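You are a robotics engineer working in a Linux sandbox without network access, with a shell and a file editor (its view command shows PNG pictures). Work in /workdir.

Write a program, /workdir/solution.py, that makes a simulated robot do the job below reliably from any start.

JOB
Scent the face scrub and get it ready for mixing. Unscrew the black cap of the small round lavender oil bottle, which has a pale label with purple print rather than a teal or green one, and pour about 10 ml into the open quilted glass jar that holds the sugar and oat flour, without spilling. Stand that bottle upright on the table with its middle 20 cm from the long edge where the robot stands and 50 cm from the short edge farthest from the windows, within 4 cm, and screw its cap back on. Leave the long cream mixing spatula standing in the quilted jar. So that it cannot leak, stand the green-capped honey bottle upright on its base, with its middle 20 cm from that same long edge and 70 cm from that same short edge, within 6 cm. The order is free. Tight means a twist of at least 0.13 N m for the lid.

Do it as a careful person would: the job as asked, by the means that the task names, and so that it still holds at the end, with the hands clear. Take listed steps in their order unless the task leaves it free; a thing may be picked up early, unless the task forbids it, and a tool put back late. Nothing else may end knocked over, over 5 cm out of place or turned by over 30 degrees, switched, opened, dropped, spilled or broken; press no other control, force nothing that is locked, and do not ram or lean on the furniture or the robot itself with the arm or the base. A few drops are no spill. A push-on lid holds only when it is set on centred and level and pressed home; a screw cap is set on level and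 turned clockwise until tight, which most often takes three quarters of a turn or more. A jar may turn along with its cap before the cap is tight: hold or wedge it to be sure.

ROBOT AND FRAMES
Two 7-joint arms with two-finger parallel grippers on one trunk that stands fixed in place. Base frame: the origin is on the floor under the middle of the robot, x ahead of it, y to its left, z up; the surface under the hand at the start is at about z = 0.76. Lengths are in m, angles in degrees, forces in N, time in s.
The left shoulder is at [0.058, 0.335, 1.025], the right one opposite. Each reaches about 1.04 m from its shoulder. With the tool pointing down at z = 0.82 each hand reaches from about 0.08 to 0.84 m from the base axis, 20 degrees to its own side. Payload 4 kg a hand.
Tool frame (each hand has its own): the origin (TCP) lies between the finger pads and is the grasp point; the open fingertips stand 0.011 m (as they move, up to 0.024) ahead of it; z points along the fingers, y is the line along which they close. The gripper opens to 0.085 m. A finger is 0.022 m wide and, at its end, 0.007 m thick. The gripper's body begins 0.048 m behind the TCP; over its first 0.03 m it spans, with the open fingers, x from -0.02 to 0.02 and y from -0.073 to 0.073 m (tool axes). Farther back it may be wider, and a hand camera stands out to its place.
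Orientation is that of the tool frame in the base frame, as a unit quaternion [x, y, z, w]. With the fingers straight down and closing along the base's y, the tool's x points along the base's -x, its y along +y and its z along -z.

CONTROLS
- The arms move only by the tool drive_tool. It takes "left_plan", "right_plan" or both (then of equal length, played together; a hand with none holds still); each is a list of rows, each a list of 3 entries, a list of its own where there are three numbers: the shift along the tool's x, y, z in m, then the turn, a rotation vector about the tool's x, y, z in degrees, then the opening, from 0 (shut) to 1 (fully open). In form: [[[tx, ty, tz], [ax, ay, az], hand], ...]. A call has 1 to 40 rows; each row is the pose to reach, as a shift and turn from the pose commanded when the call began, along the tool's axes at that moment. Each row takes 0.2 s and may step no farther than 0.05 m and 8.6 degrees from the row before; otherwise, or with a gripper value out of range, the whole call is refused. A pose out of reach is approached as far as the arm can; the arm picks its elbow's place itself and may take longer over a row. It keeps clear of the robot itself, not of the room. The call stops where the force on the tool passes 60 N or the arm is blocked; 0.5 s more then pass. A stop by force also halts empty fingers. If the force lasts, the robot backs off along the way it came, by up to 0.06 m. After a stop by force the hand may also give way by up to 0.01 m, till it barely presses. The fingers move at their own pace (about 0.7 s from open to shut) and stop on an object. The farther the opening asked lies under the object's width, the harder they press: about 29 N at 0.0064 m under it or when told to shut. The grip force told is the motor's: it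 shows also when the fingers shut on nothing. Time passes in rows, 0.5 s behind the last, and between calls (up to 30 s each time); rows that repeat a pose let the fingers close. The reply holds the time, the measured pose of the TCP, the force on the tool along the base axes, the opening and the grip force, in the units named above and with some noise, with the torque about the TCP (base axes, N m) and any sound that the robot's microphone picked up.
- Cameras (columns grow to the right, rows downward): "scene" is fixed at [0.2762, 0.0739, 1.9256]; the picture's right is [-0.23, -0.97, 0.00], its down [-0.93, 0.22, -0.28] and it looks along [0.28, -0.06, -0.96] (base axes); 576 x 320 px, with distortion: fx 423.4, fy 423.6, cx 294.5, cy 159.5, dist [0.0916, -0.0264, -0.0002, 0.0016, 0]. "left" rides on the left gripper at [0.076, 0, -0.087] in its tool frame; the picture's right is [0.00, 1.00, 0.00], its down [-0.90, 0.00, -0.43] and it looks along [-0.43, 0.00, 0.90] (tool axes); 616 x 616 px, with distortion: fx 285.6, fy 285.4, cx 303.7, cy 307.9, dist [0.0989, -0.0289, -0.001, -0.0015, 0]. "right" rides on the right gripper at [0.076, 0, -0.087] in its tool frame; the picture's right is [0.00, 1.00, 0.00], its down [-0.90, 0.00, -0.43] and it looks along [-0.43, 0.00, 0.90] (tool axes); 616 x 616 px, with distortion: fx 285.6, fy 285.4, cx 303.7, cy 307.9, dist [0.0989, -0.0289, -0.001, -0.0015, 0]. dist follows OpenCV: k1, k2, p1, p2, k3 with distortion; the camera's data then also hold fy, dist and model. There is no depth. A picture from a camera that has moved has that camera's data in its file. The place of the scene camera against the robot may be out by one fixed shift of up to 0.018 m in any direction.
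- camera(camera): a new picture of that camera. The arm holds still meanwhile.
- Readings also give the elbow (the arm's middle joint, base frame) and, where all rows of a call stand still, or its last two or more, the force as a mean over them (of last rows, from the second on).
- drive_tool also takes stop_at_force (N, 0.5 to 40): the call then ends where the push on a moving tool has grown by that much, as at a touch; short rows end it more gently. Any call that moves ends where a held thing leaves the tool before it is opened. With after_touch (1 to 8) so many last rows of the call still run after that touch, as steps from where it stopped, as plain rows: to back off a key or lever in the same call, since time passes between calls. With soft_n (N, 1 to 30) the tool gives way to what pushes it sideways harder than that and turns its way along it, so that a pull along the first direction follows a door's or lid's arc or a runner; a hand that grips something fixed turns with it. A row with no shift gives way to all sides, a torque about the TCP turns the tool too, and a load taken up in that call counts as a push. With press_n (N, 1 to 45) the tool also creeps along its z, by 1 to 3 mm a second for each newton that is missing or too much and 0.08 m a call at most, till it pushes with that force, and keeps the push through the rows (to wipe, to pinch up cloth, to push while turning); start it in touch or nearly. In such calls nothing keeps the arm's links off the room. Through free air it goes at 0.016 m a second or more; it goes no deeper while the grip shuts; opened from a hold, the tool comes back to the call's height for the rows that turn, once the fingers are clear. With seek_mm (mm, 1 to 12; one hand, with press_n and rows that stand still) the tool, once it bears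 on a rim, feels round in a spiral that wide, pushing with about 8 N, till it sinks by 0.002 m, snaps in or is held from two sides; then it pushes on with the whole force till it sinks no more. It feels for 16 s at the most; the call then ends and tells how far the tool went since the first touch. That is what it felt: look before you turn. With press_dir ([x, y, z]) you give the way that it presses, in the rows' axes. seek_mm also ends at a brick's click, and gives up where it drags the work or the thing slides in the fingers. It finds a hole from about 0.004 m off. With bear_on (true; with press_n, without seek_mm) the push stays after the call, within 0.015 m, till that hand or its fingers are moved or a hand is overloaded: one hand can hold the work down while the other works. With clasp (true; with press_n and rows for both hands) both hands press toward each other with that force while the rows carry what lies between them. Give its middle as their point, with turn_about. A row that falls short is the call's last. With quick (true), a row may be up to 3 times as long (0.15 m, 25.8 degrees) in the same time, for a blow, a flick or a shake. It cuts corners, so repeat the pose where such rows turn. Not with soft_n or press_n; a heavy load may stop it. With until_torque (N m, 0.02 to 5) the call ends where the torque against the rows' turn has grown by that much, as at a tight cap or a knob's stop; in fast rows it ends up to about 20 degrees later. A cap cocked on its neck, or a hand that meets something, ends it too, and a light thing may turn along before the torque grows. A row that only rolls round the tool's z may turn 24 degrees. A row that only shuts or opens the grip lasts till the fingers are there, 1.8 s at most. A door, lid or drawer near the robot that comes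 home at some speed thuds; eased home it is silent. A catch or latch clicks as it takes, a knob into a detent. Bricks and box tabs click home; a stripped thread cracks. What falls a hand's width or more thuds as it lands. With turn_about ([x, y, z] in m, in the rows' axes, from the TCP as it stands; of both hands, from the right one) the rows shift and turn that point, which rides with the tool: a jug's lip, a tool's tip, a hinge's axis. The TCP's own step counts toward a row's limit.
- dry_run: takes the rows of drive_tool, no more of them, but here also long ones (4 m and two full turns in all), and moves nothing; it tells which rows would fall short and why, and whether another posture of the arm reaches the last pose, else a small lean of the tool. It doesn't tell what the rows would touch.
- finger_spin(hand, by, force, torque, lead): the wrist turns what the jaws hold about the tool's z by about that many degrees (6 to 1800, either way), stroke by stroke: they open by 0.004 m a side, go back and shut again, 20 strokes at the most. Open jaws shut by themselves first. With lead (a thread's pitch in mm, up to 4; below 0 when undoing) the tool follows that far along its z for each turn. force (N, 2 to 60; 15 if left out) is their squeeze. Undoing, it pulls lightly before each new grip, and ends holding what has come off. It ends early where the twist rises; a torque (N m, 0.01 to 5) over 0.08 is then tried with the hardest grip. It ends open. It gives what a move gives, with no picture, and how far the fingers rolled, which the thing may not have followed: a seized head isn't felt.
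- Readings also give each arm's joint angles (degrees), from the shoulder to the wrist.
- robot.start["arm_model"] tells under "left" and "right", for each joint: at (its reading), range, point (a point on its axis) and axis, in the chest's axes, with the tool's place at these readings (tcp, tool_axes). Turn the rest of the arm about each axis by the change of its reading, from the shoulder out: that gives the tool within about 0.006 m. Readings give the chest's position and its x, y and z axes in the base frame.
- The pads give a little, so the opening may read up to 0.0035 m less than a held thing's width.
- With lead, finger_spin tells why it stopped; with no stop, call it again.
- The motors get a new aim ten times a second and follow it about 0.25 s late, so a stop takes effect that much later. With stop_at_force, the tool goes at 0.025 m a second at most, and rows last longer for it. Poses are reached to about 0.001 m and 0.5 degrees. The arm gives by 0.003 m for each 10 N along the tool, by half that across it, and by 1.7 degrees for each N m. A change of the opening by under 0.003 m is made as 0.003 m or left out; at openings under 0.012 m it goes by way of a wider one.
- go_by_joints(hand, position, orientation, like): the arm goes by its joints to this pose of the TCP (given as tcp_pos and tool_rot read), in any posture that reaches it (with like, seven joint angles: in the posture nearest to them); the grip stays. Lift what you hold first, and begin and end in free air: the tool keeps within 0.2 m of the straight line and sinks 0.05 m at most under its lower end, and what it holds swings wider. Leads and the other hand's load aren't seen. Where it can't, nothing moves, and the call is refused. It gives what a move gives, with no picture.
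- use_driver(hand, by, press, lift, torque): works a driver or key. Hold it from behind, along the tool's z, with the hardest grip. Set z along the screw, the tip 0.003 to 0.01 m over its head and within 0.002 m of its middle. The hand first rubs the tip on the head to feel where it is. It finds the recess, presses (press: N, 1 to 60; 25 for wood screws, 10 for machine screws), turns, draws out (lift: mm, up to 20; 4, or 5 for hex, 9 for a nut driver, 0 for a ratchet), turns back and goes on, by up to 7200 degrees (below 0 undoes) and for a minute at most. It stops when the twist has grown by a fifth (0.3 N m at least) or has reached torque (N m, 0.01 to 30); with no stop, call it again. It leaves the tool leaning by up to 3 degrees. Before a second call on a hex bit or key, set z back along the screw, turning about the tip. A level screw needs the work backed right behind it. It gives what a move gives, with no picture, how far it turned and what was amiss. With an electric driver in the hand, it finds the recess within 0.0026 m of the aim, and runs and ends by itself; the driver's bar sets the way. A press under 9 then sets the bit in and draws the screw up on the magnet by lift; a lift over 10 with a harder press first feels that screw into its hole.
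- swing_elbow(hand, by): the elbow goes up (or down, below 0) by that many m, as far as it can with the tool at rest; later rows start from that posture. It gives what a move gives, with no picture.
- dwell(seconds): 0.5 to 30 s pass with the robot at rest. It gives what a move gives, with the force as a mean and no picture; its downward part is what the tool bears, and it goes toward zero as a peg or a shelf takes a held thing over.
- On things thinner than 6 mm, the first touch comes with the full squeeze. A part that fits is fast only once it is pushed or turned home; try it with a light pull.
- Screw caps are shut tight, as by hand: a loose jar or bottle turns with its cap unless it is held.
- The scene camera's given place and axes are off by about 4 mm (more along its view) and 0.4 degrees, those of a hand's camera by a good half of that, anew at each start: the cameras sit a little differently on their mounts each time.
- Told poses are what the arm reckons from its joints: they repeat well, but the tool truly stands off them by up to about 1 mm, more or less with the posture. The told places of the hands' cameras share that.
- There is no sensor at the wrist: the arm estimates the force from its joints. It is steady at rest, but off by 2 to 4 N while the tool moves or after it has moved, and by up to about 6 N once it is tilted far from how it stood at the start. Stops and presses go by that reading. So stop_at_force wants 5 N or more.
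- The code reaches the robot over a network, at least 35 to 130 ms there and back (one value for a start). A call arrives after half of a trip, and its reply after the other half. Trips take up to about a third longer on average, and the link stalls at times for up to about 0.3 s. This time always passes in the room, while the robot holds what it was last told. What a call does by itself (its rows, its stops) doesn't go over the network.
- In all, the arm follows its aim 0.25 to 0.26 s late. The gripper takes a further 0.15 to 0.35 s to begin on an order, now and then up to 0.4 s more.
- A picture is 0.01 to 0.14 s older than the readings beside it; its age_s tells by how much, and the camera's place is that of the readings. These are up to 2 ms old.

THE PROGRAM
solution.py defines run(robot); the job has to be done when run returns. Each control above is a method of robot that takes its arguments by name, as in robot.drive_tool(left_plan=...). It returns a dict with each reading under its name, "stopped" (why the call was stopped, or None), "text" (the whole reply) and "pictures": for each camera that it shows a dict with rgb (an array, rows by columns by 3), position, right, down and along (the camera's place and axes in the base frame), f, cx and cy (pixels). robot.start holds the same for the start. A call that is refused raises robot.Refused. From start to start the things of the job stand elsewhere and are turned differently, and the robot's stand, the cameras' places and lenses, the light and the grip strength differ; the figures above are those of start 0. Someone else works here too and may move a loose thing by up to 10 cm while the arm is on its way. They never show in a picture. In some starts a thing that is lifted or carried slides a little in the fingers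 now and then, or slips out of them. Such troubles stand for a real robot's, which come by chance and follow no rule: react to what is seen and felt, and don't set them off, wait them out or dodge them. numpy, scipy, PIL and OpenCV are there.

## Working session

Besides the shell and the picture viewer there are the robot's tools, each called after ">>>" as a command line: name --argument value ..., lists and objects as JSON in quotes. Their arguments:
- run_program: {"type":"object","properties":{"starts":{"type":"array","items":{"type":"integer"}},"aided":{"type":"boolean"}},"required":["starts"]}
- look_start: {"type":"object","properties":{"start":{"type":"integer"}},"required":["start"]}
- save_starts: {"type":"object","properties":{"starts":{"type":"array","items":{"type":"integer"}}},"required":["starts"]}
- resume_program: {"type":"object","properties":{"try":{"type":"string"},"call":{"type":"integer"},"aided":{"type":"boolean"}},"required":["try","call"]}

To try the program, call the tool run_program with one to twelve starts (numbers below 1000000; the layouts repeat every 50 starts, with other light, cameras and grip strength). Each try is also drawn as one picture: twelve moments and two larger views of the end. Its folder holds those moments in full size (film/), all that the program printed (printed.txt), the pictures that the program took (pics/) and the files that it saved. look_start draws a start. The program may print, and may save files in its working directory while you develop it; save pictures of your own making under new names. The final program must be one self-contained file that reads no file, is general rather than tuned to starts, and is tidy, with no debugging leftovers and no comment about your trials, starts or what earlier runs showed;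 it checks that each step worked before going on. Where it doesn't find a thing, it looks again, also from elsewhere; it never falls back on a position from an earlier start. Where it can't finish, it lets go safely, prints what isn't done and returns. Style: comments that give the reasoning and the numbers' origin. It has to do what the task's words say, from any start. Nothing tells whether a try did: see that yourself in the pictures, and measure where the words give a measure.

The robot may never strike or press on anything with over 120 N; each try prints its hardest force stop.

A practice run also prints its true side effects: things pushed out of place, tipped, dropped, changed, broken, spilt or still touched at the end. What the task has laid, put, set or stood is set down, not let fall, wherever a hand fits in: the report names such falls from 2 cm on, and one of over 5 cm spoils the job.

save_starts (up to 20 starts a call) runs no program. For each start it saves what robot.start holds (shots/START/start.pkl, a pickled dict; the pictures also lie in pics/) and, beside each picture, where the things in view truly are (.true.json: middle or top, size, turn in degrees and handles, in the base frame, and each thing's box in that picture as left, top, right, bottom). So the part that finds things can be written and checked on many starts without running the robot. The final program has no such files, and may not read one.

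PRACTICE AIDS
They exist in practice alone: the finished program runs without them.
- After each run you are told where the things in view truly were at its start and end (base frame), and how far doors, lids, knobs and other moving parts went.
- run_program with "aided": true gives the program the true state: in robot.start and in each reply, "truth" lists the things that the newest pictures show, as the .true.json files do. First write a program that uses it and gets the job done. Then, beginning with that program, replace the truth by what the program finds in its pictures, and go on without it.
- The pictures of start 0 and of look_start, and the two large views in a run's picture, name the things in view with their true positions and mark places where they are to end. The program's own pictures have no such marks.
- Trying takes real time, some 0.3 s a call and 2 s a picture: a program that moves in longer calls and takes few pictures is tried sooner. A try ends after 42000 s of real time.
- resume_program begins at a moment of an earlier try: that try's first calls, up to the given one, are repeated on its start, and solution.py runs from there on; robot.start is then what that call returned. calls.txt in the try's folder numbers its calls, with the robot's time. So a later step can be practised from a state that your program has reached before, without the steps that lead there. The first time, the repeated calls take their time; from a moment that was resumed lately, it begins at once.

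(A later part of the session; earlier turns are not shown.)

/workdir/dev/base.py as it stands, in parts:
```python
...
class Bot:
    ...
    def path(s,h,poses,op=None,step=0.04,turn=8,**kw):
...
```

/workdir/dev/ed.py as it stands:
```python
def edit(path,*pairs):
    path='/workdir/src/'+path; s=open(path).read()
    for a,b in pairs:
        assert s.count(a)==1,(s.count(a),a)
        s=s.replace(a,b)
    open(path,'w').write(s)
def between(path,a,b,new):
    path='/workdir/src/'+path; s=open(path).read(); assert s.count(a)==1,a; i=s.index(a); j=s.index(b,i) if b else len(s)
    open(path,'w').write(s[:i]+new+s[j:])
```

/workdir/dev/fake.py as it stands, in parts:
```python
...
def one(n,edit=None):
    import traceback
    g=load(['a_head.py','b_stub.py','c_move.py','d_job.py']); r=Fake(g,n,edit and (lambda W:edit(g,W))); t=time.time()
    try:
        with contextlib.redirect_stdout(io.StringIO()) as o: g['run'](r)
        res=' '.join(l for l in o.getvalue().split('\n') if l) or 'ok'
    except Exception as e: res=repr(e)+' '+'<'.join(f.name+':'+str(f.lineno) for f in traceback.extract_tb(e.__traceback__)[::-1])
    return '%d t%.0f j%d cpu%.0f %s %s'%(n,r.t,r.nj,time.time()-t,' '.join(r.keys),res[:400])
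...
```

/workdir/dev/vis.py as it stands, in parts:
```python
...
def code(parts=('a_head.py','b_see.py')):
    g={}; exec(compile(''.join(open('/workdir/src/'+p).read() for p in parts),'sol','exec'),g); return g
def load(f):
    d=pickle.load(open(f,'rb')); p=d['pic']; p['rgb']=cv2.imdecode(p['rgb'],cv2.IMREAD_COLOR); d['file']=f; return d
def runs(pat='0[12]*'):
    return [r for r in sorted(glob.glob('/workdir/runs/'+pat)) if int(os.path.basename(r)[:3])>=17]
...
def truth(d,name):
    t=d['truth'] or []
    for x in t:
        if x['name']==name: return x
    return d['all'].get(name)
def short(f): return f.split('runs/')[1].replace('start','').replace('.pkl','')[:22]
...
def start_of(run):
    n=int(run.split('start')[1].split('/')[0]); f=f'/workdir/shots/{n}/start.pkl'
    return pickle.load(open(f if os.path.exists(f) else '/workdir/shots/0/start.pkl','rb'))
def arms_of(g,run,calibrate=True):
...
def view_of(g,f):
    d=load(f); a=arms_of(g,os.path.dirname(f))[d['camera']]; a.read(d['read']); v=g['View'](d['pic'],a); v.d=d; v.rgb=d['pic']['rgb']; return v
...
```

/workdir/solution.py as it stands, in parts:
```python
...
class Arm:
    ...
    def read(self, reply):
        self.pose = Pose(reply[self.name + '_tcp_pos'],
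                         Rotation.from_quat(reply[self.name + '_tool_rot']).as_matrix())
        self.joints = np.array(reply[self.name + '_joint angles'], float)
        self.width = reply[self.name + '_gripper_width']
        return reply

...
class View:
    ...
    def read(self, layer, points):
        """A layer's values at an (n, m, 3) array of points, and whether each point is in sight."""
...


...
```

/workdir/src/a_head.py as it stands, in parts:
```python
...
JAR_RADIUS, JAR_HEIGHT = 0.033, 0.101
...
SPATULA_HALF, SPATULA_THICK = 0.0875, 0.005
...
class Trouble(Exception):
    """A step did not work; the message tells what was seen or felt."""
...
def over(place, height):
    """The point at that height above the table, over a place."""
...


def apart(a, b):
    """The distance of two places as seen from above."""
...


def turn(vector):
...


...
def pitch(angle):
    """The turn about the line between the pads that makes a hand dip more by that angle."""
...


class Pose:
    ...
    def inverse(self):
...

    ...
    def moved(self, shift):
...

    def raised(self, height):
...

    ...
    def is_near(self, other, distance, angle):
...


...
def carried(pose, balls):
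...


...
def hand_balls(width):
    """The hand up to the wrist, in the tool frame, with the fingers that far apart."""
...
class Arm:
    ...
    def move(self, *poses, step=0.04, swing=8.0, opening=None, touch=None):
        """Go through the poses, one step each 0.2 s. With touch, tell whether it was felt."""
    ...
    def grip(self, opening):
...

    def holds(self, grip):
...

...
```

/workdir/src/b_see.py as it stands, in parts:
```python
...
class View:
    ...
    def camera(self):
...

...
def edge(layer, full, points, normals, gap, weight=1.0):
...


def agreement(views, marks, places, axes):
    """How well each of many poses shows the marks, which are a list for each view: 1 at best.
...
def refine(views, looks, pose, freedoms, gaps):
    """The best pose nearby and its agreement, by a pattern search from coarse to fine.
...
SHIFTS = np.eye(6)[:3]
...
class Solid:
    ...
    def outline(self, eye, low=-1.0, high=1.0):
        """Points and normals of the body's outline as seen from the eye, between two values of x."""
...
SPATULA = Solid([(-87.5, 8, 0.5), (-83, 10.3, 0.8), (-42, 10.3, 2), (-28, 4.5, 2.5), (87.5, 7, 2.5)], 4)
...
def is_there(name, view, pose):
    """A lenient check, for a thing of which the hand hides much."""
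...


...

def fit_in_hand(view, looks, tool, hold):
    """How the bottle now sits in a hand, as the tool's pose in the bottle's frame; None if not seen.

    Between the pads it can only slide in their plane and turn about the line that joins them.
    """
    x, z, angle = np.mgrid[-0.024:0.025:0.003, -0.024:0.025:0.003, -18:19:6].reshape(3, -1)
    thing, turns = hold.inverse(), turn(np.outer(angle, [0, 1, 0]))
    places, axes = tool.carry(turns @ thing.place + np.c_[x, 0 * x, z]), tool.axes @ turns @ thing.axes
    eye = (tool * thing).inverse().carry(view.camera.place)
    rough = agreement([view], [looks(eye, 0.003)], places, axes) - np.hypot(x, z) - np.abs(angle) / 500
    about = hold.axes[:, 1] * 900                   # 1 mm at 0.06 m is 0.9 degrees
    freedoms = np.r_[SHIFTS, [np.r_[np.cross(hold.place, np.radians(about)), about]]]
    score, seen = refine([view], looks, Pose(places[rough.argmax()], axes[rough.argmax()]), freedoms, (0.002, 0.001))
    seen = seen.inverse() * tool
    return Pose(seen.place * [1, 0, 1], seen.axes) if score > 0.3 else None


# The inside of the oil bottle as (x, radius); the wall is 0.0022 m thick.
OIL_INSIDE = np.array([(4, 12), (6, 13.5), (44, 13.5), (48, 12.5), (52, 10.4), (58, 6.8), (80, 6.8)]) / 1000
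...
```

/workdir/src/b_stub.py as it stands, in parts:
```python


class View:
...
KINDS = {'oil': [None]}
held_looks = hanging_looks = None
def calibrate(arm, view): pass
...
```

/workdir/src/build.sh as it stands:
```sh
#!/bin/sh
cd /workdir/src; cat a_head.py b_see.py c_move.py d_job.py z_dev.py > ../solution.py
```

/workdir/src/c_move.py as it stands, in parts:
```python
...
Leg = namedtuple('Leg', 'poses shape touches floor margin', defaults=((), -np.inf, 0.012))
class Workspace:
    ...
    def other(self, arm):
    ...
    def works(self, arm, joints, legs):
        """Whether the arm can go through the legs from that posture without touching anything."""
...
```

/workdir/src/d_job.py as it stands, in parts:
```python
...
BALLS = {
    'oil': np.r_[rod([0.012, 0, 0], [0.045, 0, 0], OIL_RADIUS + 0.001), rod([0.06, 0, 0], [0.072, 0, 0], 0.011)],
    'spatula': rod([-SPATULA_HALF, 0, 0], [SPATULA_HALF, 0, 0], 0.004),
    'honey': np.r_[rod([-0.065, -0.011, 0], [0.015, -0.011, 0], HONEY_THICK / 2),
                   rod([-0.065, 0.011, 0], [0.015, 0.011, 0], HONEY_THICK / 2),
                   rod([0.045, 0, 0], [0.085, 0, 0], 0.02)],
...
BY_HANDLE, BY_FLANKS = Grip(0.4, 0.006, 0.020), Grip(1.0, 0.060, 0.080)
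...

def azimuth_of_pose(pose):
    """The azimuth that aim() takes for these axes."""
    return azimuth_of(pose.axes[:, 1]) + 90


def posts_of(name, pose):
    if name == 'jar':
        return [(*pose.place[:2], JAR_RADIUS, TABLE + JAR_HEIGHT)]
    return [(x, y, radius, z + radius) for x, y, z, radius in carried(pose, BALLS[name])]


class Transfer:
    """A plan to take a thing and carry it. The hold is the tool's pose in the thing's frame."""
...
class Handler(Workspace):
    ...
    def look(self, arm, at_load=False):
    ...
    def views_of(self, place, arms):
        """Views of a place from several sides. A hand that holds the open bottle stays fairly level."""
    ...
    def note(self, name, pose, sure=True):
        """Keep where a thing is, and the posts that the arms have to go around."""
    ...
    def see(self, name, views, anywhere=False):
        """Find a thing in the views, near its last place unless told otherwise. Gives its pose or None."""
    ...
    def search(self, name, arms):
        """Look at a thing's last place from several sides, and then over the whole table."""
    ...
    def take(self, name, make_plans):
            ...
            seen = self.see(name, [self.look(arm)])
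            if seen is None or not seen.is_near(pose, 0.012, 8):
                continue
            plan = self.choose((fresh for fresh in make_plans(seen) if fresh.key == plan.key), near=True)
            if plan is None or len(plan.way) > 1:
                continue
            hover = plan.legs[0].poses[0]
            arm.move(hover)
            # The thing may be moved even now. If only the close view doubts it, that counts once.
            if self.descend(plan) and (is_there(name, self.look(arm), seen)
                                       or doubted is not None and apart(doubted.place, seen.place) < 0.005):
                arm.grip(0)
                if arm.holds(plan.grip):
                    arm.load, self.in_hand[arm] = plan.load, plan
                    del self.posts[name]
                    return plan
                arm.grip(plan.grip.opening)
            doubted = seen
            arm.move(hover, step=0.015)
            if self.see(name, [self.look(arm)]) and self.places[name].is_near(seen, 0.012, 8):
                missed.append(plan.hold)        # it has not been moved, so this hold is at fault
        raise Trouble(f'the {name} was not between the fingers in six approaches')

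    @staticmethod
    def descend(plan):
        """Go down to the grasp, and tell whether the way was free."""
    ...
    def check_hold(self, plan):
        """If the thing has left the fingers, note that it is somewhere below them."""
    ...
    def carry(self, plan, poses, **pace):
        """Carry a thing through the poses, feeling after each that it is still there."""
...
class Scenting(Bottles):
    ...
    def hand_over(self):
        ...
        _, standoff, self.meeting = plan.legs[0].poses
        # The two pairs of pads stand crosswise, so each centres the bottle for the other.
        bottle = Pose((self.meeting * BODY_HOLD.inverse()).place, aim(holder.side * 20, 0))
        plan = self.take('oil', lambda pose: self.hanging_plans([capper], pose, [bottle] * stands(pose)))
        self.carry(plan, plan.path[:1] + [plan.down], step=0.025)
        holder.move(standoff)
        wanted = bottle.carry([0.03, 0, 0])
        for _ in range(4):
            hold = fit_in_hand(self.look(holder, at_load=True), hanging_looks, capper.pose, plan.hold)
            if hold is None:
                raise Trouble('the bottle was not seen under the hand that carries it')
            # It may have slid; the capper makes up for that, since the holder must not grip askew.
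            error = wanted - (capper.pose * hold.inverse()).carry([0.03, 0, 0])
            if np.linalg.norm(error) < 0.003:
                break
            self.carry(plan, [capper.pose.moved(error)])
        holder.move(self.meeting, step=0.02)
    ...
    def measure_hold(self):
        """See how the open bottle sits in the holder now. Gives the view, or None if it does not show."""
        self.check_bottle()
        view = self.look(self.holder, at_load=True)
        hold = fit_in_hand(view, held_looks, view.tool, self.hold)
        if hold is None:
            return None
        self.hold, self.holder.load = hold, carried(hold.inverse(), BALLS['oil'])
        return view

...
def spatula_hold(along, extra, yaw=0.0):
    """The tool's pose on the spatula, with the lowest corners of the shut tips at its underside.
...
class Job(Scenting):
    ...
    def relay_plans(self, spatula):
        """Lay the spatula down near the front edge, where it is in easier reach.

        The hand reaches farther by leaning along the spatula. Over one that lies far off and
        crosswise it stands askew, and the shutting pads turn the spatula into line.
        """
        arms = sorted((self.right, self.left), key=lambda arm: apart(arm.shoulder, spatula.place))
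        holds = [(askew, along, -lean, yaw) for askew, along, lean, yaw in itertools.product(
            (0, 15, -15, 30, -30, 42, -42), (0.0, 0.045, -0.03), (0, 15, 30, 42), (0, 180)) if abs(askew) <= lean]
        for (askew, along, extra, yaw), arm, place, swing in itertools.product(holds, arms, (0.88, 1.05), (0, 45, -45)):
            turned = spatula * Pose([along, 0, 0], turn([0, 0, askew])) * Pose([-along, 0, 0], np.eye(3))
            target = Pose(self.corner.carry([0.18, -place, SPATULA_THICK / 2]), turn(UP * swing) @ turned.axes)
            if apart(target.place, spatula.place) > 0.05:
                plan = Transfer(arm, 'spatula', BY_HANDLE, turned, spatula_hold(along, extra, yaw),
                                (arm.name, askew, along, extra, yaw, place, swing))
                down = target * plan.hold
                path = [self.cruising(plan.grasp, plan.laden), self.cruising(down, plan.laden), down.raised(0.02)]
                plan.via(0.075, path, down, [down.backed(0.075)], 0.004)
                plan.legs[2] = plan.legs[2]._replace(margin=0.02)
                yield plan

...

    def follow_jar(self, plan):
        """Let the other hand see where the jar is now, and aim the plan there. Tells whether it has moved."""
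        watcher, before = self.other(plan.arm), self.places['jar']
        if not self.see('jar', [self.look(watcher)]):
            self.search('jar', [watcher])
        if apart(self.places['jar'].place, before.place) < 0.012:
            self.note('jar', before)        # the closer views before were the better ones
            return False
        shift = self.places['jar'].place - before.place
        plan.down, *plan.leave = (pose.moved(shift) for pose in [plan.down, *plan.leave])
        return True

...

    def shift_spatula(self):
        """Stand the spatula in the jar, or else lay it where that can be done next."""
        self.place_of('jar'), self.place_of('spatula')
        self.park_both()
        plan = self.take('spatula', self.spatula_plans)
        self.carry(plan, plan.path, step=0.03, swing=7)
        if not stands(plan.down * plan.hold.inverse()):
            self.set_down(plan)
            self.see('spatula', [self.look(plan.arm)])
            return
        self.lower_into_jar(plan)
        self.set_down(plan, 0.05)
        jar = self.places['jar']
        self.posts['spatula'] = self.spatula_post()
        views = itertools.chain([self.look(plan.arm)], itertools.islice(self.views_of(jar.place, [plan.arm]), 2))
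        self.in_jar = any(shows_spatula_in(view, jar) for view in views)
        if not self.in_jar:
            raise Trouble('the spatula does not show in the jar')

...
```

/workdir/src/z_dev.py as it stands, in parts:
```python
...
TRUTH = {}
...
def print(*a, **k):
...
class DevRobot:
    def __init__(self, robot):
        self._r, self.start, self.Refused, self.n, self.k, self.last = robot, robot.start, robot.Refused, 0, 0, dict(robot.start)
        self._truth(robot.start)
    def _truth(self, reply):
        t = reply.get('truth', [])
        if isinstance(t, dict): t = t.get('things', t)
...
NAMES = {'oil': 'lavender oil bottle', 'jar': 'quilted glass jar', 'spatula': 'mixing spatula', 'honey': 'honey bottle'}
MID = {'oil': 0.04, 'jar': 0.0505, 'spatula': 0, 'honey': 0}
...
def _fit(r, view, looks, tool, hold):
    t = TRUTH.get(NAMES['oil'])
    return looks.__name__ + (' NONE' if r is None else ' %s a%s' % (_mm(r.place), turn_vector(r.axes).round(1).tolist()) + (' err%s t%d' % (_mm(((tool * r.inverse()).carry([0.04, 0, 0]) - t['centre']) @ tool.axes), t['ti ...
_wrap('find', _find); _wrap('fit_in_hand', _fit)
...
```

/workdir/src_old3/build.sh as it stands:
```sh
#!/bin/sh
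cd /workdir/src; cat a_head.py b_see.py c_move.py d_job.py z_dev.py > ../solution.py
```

View /workdir/v/a.png

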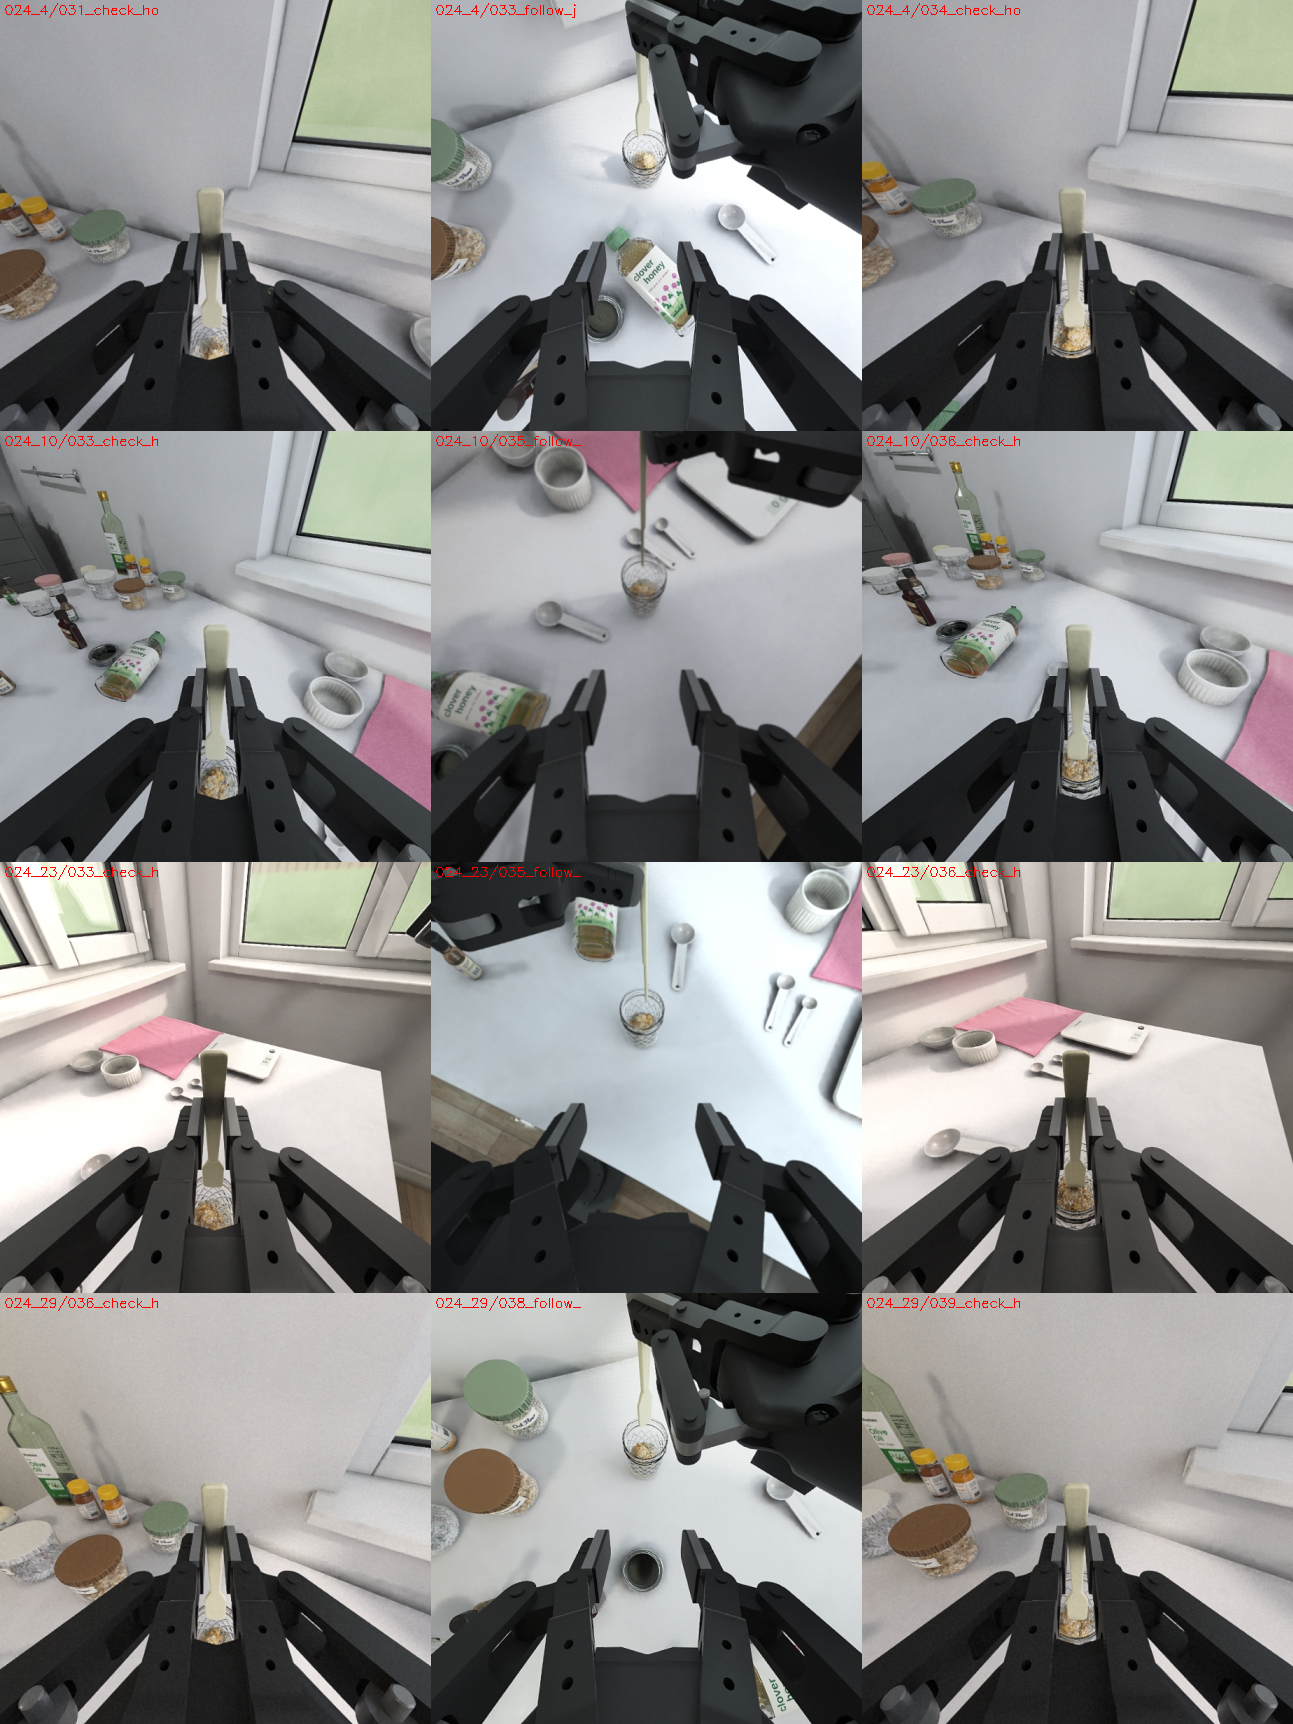

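```bash
cd /workdir && python - <<'E'
from dev.ed import *
between('b_see.py','def fit_in_hand(','# The inside of the oil','''def fit_in_hand(views, looks, tool, hold, swing=18):
    """How a thing now sits in a hand, as the tool's pose in the thing's frame; None if not seen.

    Between the pads it can only slide in their plane and swing about the line that joins them.
    """
    x, z, angle = np.mgrid[-0.024:0.025:0.003, -0.024:0.025:0.003, -swing:swing + 1:3].reshape(3, -1)
    thing, turns = hold.inverse(), turn(np.outer(angle, [0, 1, 0]))
    places, axes = tool.carry(turns @ thing.place + np.c_[x, 0 * x, z]), tool.axes @ turns @ thing.axes
    marks = [looks((tool * thing).inverse().carry(view.camera.place), 0.003) for view in views]
    rough = agreement(views, marks, places, axes) - np.hypot(x, z) - np.abs(angle) / 500
    about = hold.axes[:, 1] * 900                   # 1 mm at 0.06 m is 0.9 degrees
    freedoms = np.r_[SHIFTS, [np.r_[np.cross(hold.place, np.radians(about)), about]]]
    score, seen = refine(views, looks, Pose(places[rough.argmax()], axes[rough.argmax()]), freedoms, (0.002, 0.001))
    seen = seen.inverse() * tool
    fit_in_hand.score = score
    return Pose(seen.place * [1, 0, 1], seen.axes) if score > 0.3 else None


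''')
edit('b_see.py',('''def fit_in_hand(views''','''def pinched_looks(eye, gap):
    """The spatula in the air. Its two ends tell how far it has slid."""
    return [edge('yellow', 0.1, *SPATULA.outline(eye, low, high), gap, weight) for low, high, weight in
            ((-1, -0.085, 0.5), (-0.085, -0.02, 1), (-0.02, 0.085, 1), (0.085, 1, 0.5))]


def fit_in_hand(views'''))
edit('d_job.py',("fit_in_hand(self.look(holder, at_load=True), hanging_looks","fit_in_hand([self.look(holder, at_load=True)], hanging_looks"),("fit_in_hand(view, held_looks","fit_in_hand([view], held_looks"))
E
cat > t.py <<'E'
from dev.vis import *
g=code(); Pose,turn,pitch=g['Pose'],g['turn'],g['pitch']
def hold_of(along,extra):
    axes=pitch(extra); return Pose(np.array([along,0,0.0025])-axes@[0.011,0,g['fingertip'](0.013)],axes)
rng=np.random.default_rng(0)
for run in runs('02[34]*')[int(sys.argv[1])::2]:
    a=sorted(glob.glob(run+'/*.pkl')); I=[k for k,f in enumerate(a) if 'follow_jar' in f]
    if not I: continue
    own=[f for f in a[:I[0]] if 'check_hold' in f][-1]; V=[view_of(g,own),view_of(g,a[I[0]])]; t=truth(V[0].d,'mixing spatula'); tool=V[0].tool
    H=hold_of(0.055,round(np.degrees(-np.arcsin(tool.axes[2,2])))); out=[]
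    for views in (V,V[:1]):
      for da,ds in((0,0),(22,0.008),(-22,-0.012),(10,-0.015)):
        H2=hold_of(0.055+ds,round(np.degrees(-np.arcsin(tool.axes[2,2])))+da); t0=time.time()
        r=g['fit_in_hand'](views,g['pinched_looks'],tool,H2,30)
        if r is None: out.append('None'); continue
        P=tool*r.inverse(); e=(P.place-t['centre'])@g['aim'](g['azimuth_of'](tool.axes[:,2]),0)*1000
        out.append('%.2f/%d,%d/%+d'%(g['fit_in_hand'].score,e[0],e[2],np.degrees(np.arcsin(P.axes[:,0]@g['heading'](g['azimuth_of'](tool.axes[:,2]))))))
      out.append('|')
    print(short(own)[:7],'tilt',t['tilt'],*out,'%.1fs'%(time.time()-t0))
E
(python t.py 0 > v/f1.txt & python t.py 1 > v/f2.txt; wait); cat v/f1.txt v/f2.txt
```

```text
023_0/0 tilt 90 0.83/0,0/+0 0.82/0,0/+0 0.80/0,0/+0 0.81/0,0/+0 | 0.78/0,0/+0 0.77/-3,2/+0 0.78/-1,1/+0 0.77/5,-5/-2 | 0.3s
023_2/0 tilt 90 0.70/-2,0/+0 0.70/-2,0/+0 0.70/-2,0/+0 0.70/-2,0/+0 | 0.72/-3,1/+0 0.67/-8,5/+2 0.71/-4,1/+0 0.72/-1,-1/+0 | 0.3s
024_10/ tilt 90 0.69/0,1/+0 0.69/0,1/+0 0.69/0,1/+0 0.69/0,1/+0 | 0.77/-2,2/+0 0.74/-7,7/+2 0.77/-3,3/+0 0.77/0,0/+0 | 0.2s
024_16/ tilt 90 0.72/1,-4/-1 0.73/1,-4/-1 0.72/1,-4/-1 0.72/1,-3/-1 | 0.81/-4,1/+0 0.81/-3,1/+0 0.79/-5,2/+0 0.82/-2,0/+0 | 0.2s
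024_21/ tilt 90 0.77/-2,0/+0 0.77/-2,0/+0 0.77/-2,0/+0 0.77/-2,0/+0 | 0.84/-1,0/+0 0.81/-4,2/+0 0.82/-2,1/+0 0.83/-2,0/+0 | 0.2s
024_29/ tilt 90 0.60/0,-1/+0 0.60/0,-1/+0 0.60/0,-1/+0 0.61/0,-1/+0 | 0.60/0,-1/-1 0.58/7,-6/-3 0.62/5,-5/-3 0.58/5,-5/-3 | 0.2s
024_33/ tilt 90 0.61/0,-2/+0 0.61/0,-3/-1 0.61/0,-3/-1 0.61/0,-2/-1 | 0.67/-1,-1/+0 0.64/-4,1/+0 0.63/-5,2/+1 0.67/3,-6/-2 | 0.2s
024_4/0 tilt 90 0.67/1,-2/-1 0.67/0,-1/+0 0.67/1,-2/-1 0.67/1,-2/-1 | 0.79/-1,0/+0 0.76/-6,4/+1 0.78/-4,3/+1 0.78/0,-1/+0 | 0.2s
023_1/0 tilt 90 0.65/5,-5/-1 0.65/5,-5/-1 0.65/5,-6/-1 0.66/5,-5/-1 | 0.80/-1,0/+0 0.78/-4,3/+1 0.80/-3,2/+1 0.80/2,-2/+0 | 0.2s
023_9/0 tilt 90 0.74/-2,1/+0 0.74/-2,1/+0 0.75/-2,1/+0 0.75/-2,1/+0 | 0.70/-5,4/+1 0.70/-4,2/+0 0.70/-6,5/+1 0.70/-3,2/+0 | 0.2s
024_17/ tilt 90 0.76/2,0/-1 0.75/1,1/+0 0.76/2,0/-1 0.76/1,0/-1 | 0.82/1,0/-1 0.80/-3,4/+0 0.81/-1,3/+0 0.81/1,0/-1 | 0.2s
024_23/ tilt 91 0.82/0,-1/-2 0.84/0,-1/-2 0.83/0,-1/-2 0.84/0,-1/-2 | 0.89/-6,5/+0 0.89/-6,5/+0 0.89/-6,5/+0 0.89/-5,5/+0 | 0.2s
024_3/0 tilt 90 0.73/0,-1/+0 0.73/0,-1/+0 0.73/0,-1/+0 0.73/0,0/+0 | 0.74/-1,0/+0 0.73/0,-2/-1 0.73/1,-3/-1 0.74/0,0/+0 | 0.2s
024_36/ tilt 90 0.68/-1,-1/-1 0.69/-2,0/-1 0.69/-2,0/-1 0.69/-2,0/-1 | 0.66/-4,1/+0 0.66/-4,1/+0 0.67/-1,-1/-1 0.67/-1,-1/-1 | 0.2s
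024_5/0 tilt 90 0.66/-1,0/+0 0.66/-1,1/+0 0.66/-1,1/+0 0.66/-1,1/+0 | 0.72/-1,1/+0 0.69/-6,5/+1 0.72/0,0/+0 0.72/0,0/+0 | 0.3s
```

```bash
cd /workdir && python - <<'E'
from dev.ed import *
edit('b_see.py',("    fit_in_hand.score = score\n",""))
between('d_job.py','    def follow_jar(','    def shift_spatula(','''    def aim_blade(self, plan):
        """See how the spatula hangs and where the jar is, and aim the plan anew. Tells whether it had to."""
        arm, watcher, before = plan.arm, self.other(plan.arm), self.places['jar']
        views = [self.look(hand, at_load=True) for hand in (arm, watcher)]
        plan.hold = fit_in_hand(views, pinched_looks, arm.pose, plan.hold, swing=30) or plan.hold
        arm.load = carried(plan.hold.inverse(), BALLS['spatula'])
        if not self.see('jar', [self.look(watcher)]):
            self.search('jar', [watcher])
        if apart(self.places['jar'].place, before.place) < 0.012:
            self.note('jar', before)        # the closer views before were the better ones
        # The middle of what goes into the jar is centred, so that a leaning spatula fits as well.
        inside = (plan.down * plan.hold.inverse()).carry([0.045 - SPATULA_HALF, 0, 0])
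        shift = over(self.places['jar'].place, 0.053) - inside
        if np.linalg.norm(shift) < 0.01:
            return False
        plan.down, *plan.leave = (pose.moved(shift) for pose in [plan.down, *plan.leave])
        return True

    def lower_into_jar(self, plan):
        """The hand hides the jar from its own camera, so the other hand watches until the blade is inside."""
        arm = plan.arm
        next(self.views_of(self.places['jar'].place, [self.other(arm)]), None)
        for _ in range(5):
            if not self.aim_blade(plan):
                arm.move(plan.down.raised(0.05), step=0.005, touch=6)
                self.check_hold(plan)
                if not self.aim_blade(plan):
                    return
            top = plan.down.raised(JAR_HEIGHT + 0.025)
            rise = arm.pose.raised(top.place[2] - arm.pose.place[2])
            if not self.works(arm, arm.joints, [Leg([rise, top, plan.down, *plan.leave], hand_balls(0.034), margin=0.008)]):
                self.carry(plan, [rise])
                break
            self.carry(plan, [rise, top], step=0.02)
        raise Trouble('the spatula could not be brought over the jar where that stands now')

''')
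between('d_job.py','def azimuth_of_pose(','def posts_of(','')
edit('d_job.py',("(0, 15, -15, 30, -30, 42, -42), (0.0, 0.045, -0.03), (0, 15, 30, 42), (0, 180))","(0, 15, -15, 30, -30, 42, -42, 52, -52), (0.0, 0.045, -0.03), (0, 15, 30, 42, 52), (0, 180))"),
("""                plan = Transfer(arm, 'spatula', BY_HANDLE, turned, spatula_hold(along, extra, yaw),
""","""                grip = BY_HANDLE._replace(opening=BY_HANDLE.opening + abs(askew) / 400)
                plan = Transfer(arm, 'spatula', grip, turned, spatula_hold(along, extra, yaw),
"""))
between('d_job.py','            # The thing may be moved even now.','        raise Trouble(f\'the {name} was not between','''            # The thing may be moved even now. If only the close view doubts it, that counts once.
            free = self.descend(plan)
            if free and not is_there(name, self.look(arm), seen) and not (doubted and doubted.is_near(seen, 0.005, 8)):
                doubted = seen
                arm.move(hover, step=0.015)
                continue
            if free:
                arm.grip(0)
                if arm.holds(plan.grip):
                    arm.load, self.in_hand[arm] = plan.load, plan
                    del self.posts[name]
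                    return plan
                arm.grip(plan.grip.opening)
            arm.move(hover, step=0.015)
            if self.see(name, [self.look(arm)]) and self.places[name].is_near(seen, 0.012, 8):
                missed.append(plan.hold)        # it has not been moved, so this hold is at fault
''')
edit('b_stub.py',("def fit_in_hand(view, looks, tool, hold)","def fit_in_hand(view, looks, tool, hold, swing=0)"),("held_looks = hanging_looks","pinched_looks = held_looks = hanging_looks"))
edit('z_dev.py',("""    t = TRUTH.get(NAMES['oil'])
    return looks.__name__""","""    name = 'spatula' if looks is pinched_looks else 'oil'; t = TRUTH.get(NAMES[name])
    return looks.__name__"""),("(tool * r.inverse()).carry([0.04, 0, 0])","(tool * r.inverse()).carry([MID[name], 0, 0])"))
E
sed -i 's/if .NONE. in t or odd or e and np.abs(ast.literal_eval(e\[1\])).max()>3:/if "NONE" in t or odd or e and np.abs(ast.literal_eval(e[1])).max()>(6 if "pinched" in t else 3):/' dev/rep.py
sh src/build.sh; python dev/fake.py 11 17 0; grep -n "def take" -A42 src/d_job.py
```

```text
11 t289 j3 cpu3 o: s:r,15,0,-30,180,0.88,0 s:r,15,0 h:r,F,0,0,-8,55,0 h:r,T,0,0,20,55,0 ok
17 t301 j4 cpu2 o: s:r,0,0,-30,0,0.88,45 s:r,15,0 h:l,F,0,0,0,55,0 h:r,T,0,0,20,55,0 ok
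0 t274 j4 cpu2 o: s:r,15,40 h:r,F,0,0,-15,55,0 h:l,T,0,0,20,-55,0 ok
142:    def take(self, name, make_plans):
143-        """Bring a hand over a thing, look again, and grip it once it is where the plan expects it."""
144-        doubted, missed = None, []
145-        for _ in range(6):
146-            pose = self.place_of(name)
147-            untried = (plan for plan in make_plans(pose) if not any(plan.hold.is_near(hold, 0.01, 5) for hold in missed))
148-            plan = self.choose(untried, near=True) or self.choose(make_plans(pose), near=True)
149-            if plan is None:
150-                raise Trouble(f'no hand can take the {name} at {pose.place.round(2)}')
151-            arm = plan.arm
152-            self.travel(plan, plan.grip.opening)
153-            seen = self.see(name, [self.look(arm)])
154-            if seen is None or not seen.is_near(pose, 0.012, 8):
155-                continue
156-            plan = self.choose((fresh for fresh in make_plans(seen) if fresh.key == plan.key), near=True)
157-            if plan is None or len(plan.way) > 1:
158-                continue
159-            hover = plan.legs[0].poses[0]
160-            arm.move(hover)
161-            # The thing may be moved even now. If only the close view doubts it, that counts once.
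162-            free = self.descend(plan)
163-            if free and not is_there(name, self.look(arm), seen) and not (doubted and doubted.is_near(seen, 0.005, 8)):
164-                doubted = seen
165-                arm.move(hover, step=0.015)
166-                continue
167-            if free:
168-                arm.grip(0)
169-                if arm.holds(plan.grip):
170-                    arm.load, self.in_hand[arm] = plan.load, plan
171-                    del self.posts[name]
172-                    return plan
173-                arm.grip(plan.grip.opening)
174-            arm.move(hover, step=0.015)
175-            if self.see(name, [self.look(arm)]) and self.places[name].is_near(seen, 0.012, 8):
176-                missed.append(plan.hold)        # it has not been moved, so this hold is at fault
177-        raise Trouble(f'the {name} was not between the fingers in six approaches')
178-
179-    @staticmethod
180-    def descend(plan):
181-        """Go down to the grasp, and tell whether the way was free."""
182-        arm = plan.arm
183-        if plan.name != 'spatula':
184-            return not arm.move(plan.grasp, step=0.01, touch=8)
```

```bash
cd /workdir && python - <<'E'
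from dev.ed import *
edit('z_dev.py',("        self._truth(robot.start)\n","        self._truth(robot.start)\n        pickle.dump({**robot.start, 'pictures': {c: {k: v for k, v in p.items() if k != 'rgb'} for c, p in robot.start['pictures'].items()}}, open('start.pk', 'wb'))\n"))
s=open('dev/vis.py').read()
s=s.replace("    return pickle.load(open(f if os.path.exists(f)","    if not os.path.exists(f): f=run+'/start.pk'\n    return pickle.load(open(f if os.path.exists(f)")
open('dev/vis.py','w').write(s)
E
sh src/build.sh; python -c "import ast;ast.parse(open('solution.py').read())"; df -h /workdir | tail -1; du -sh runs
```

```text
/dev/vda        252G  3.7G   78G   5% /
2.1G	runs
```

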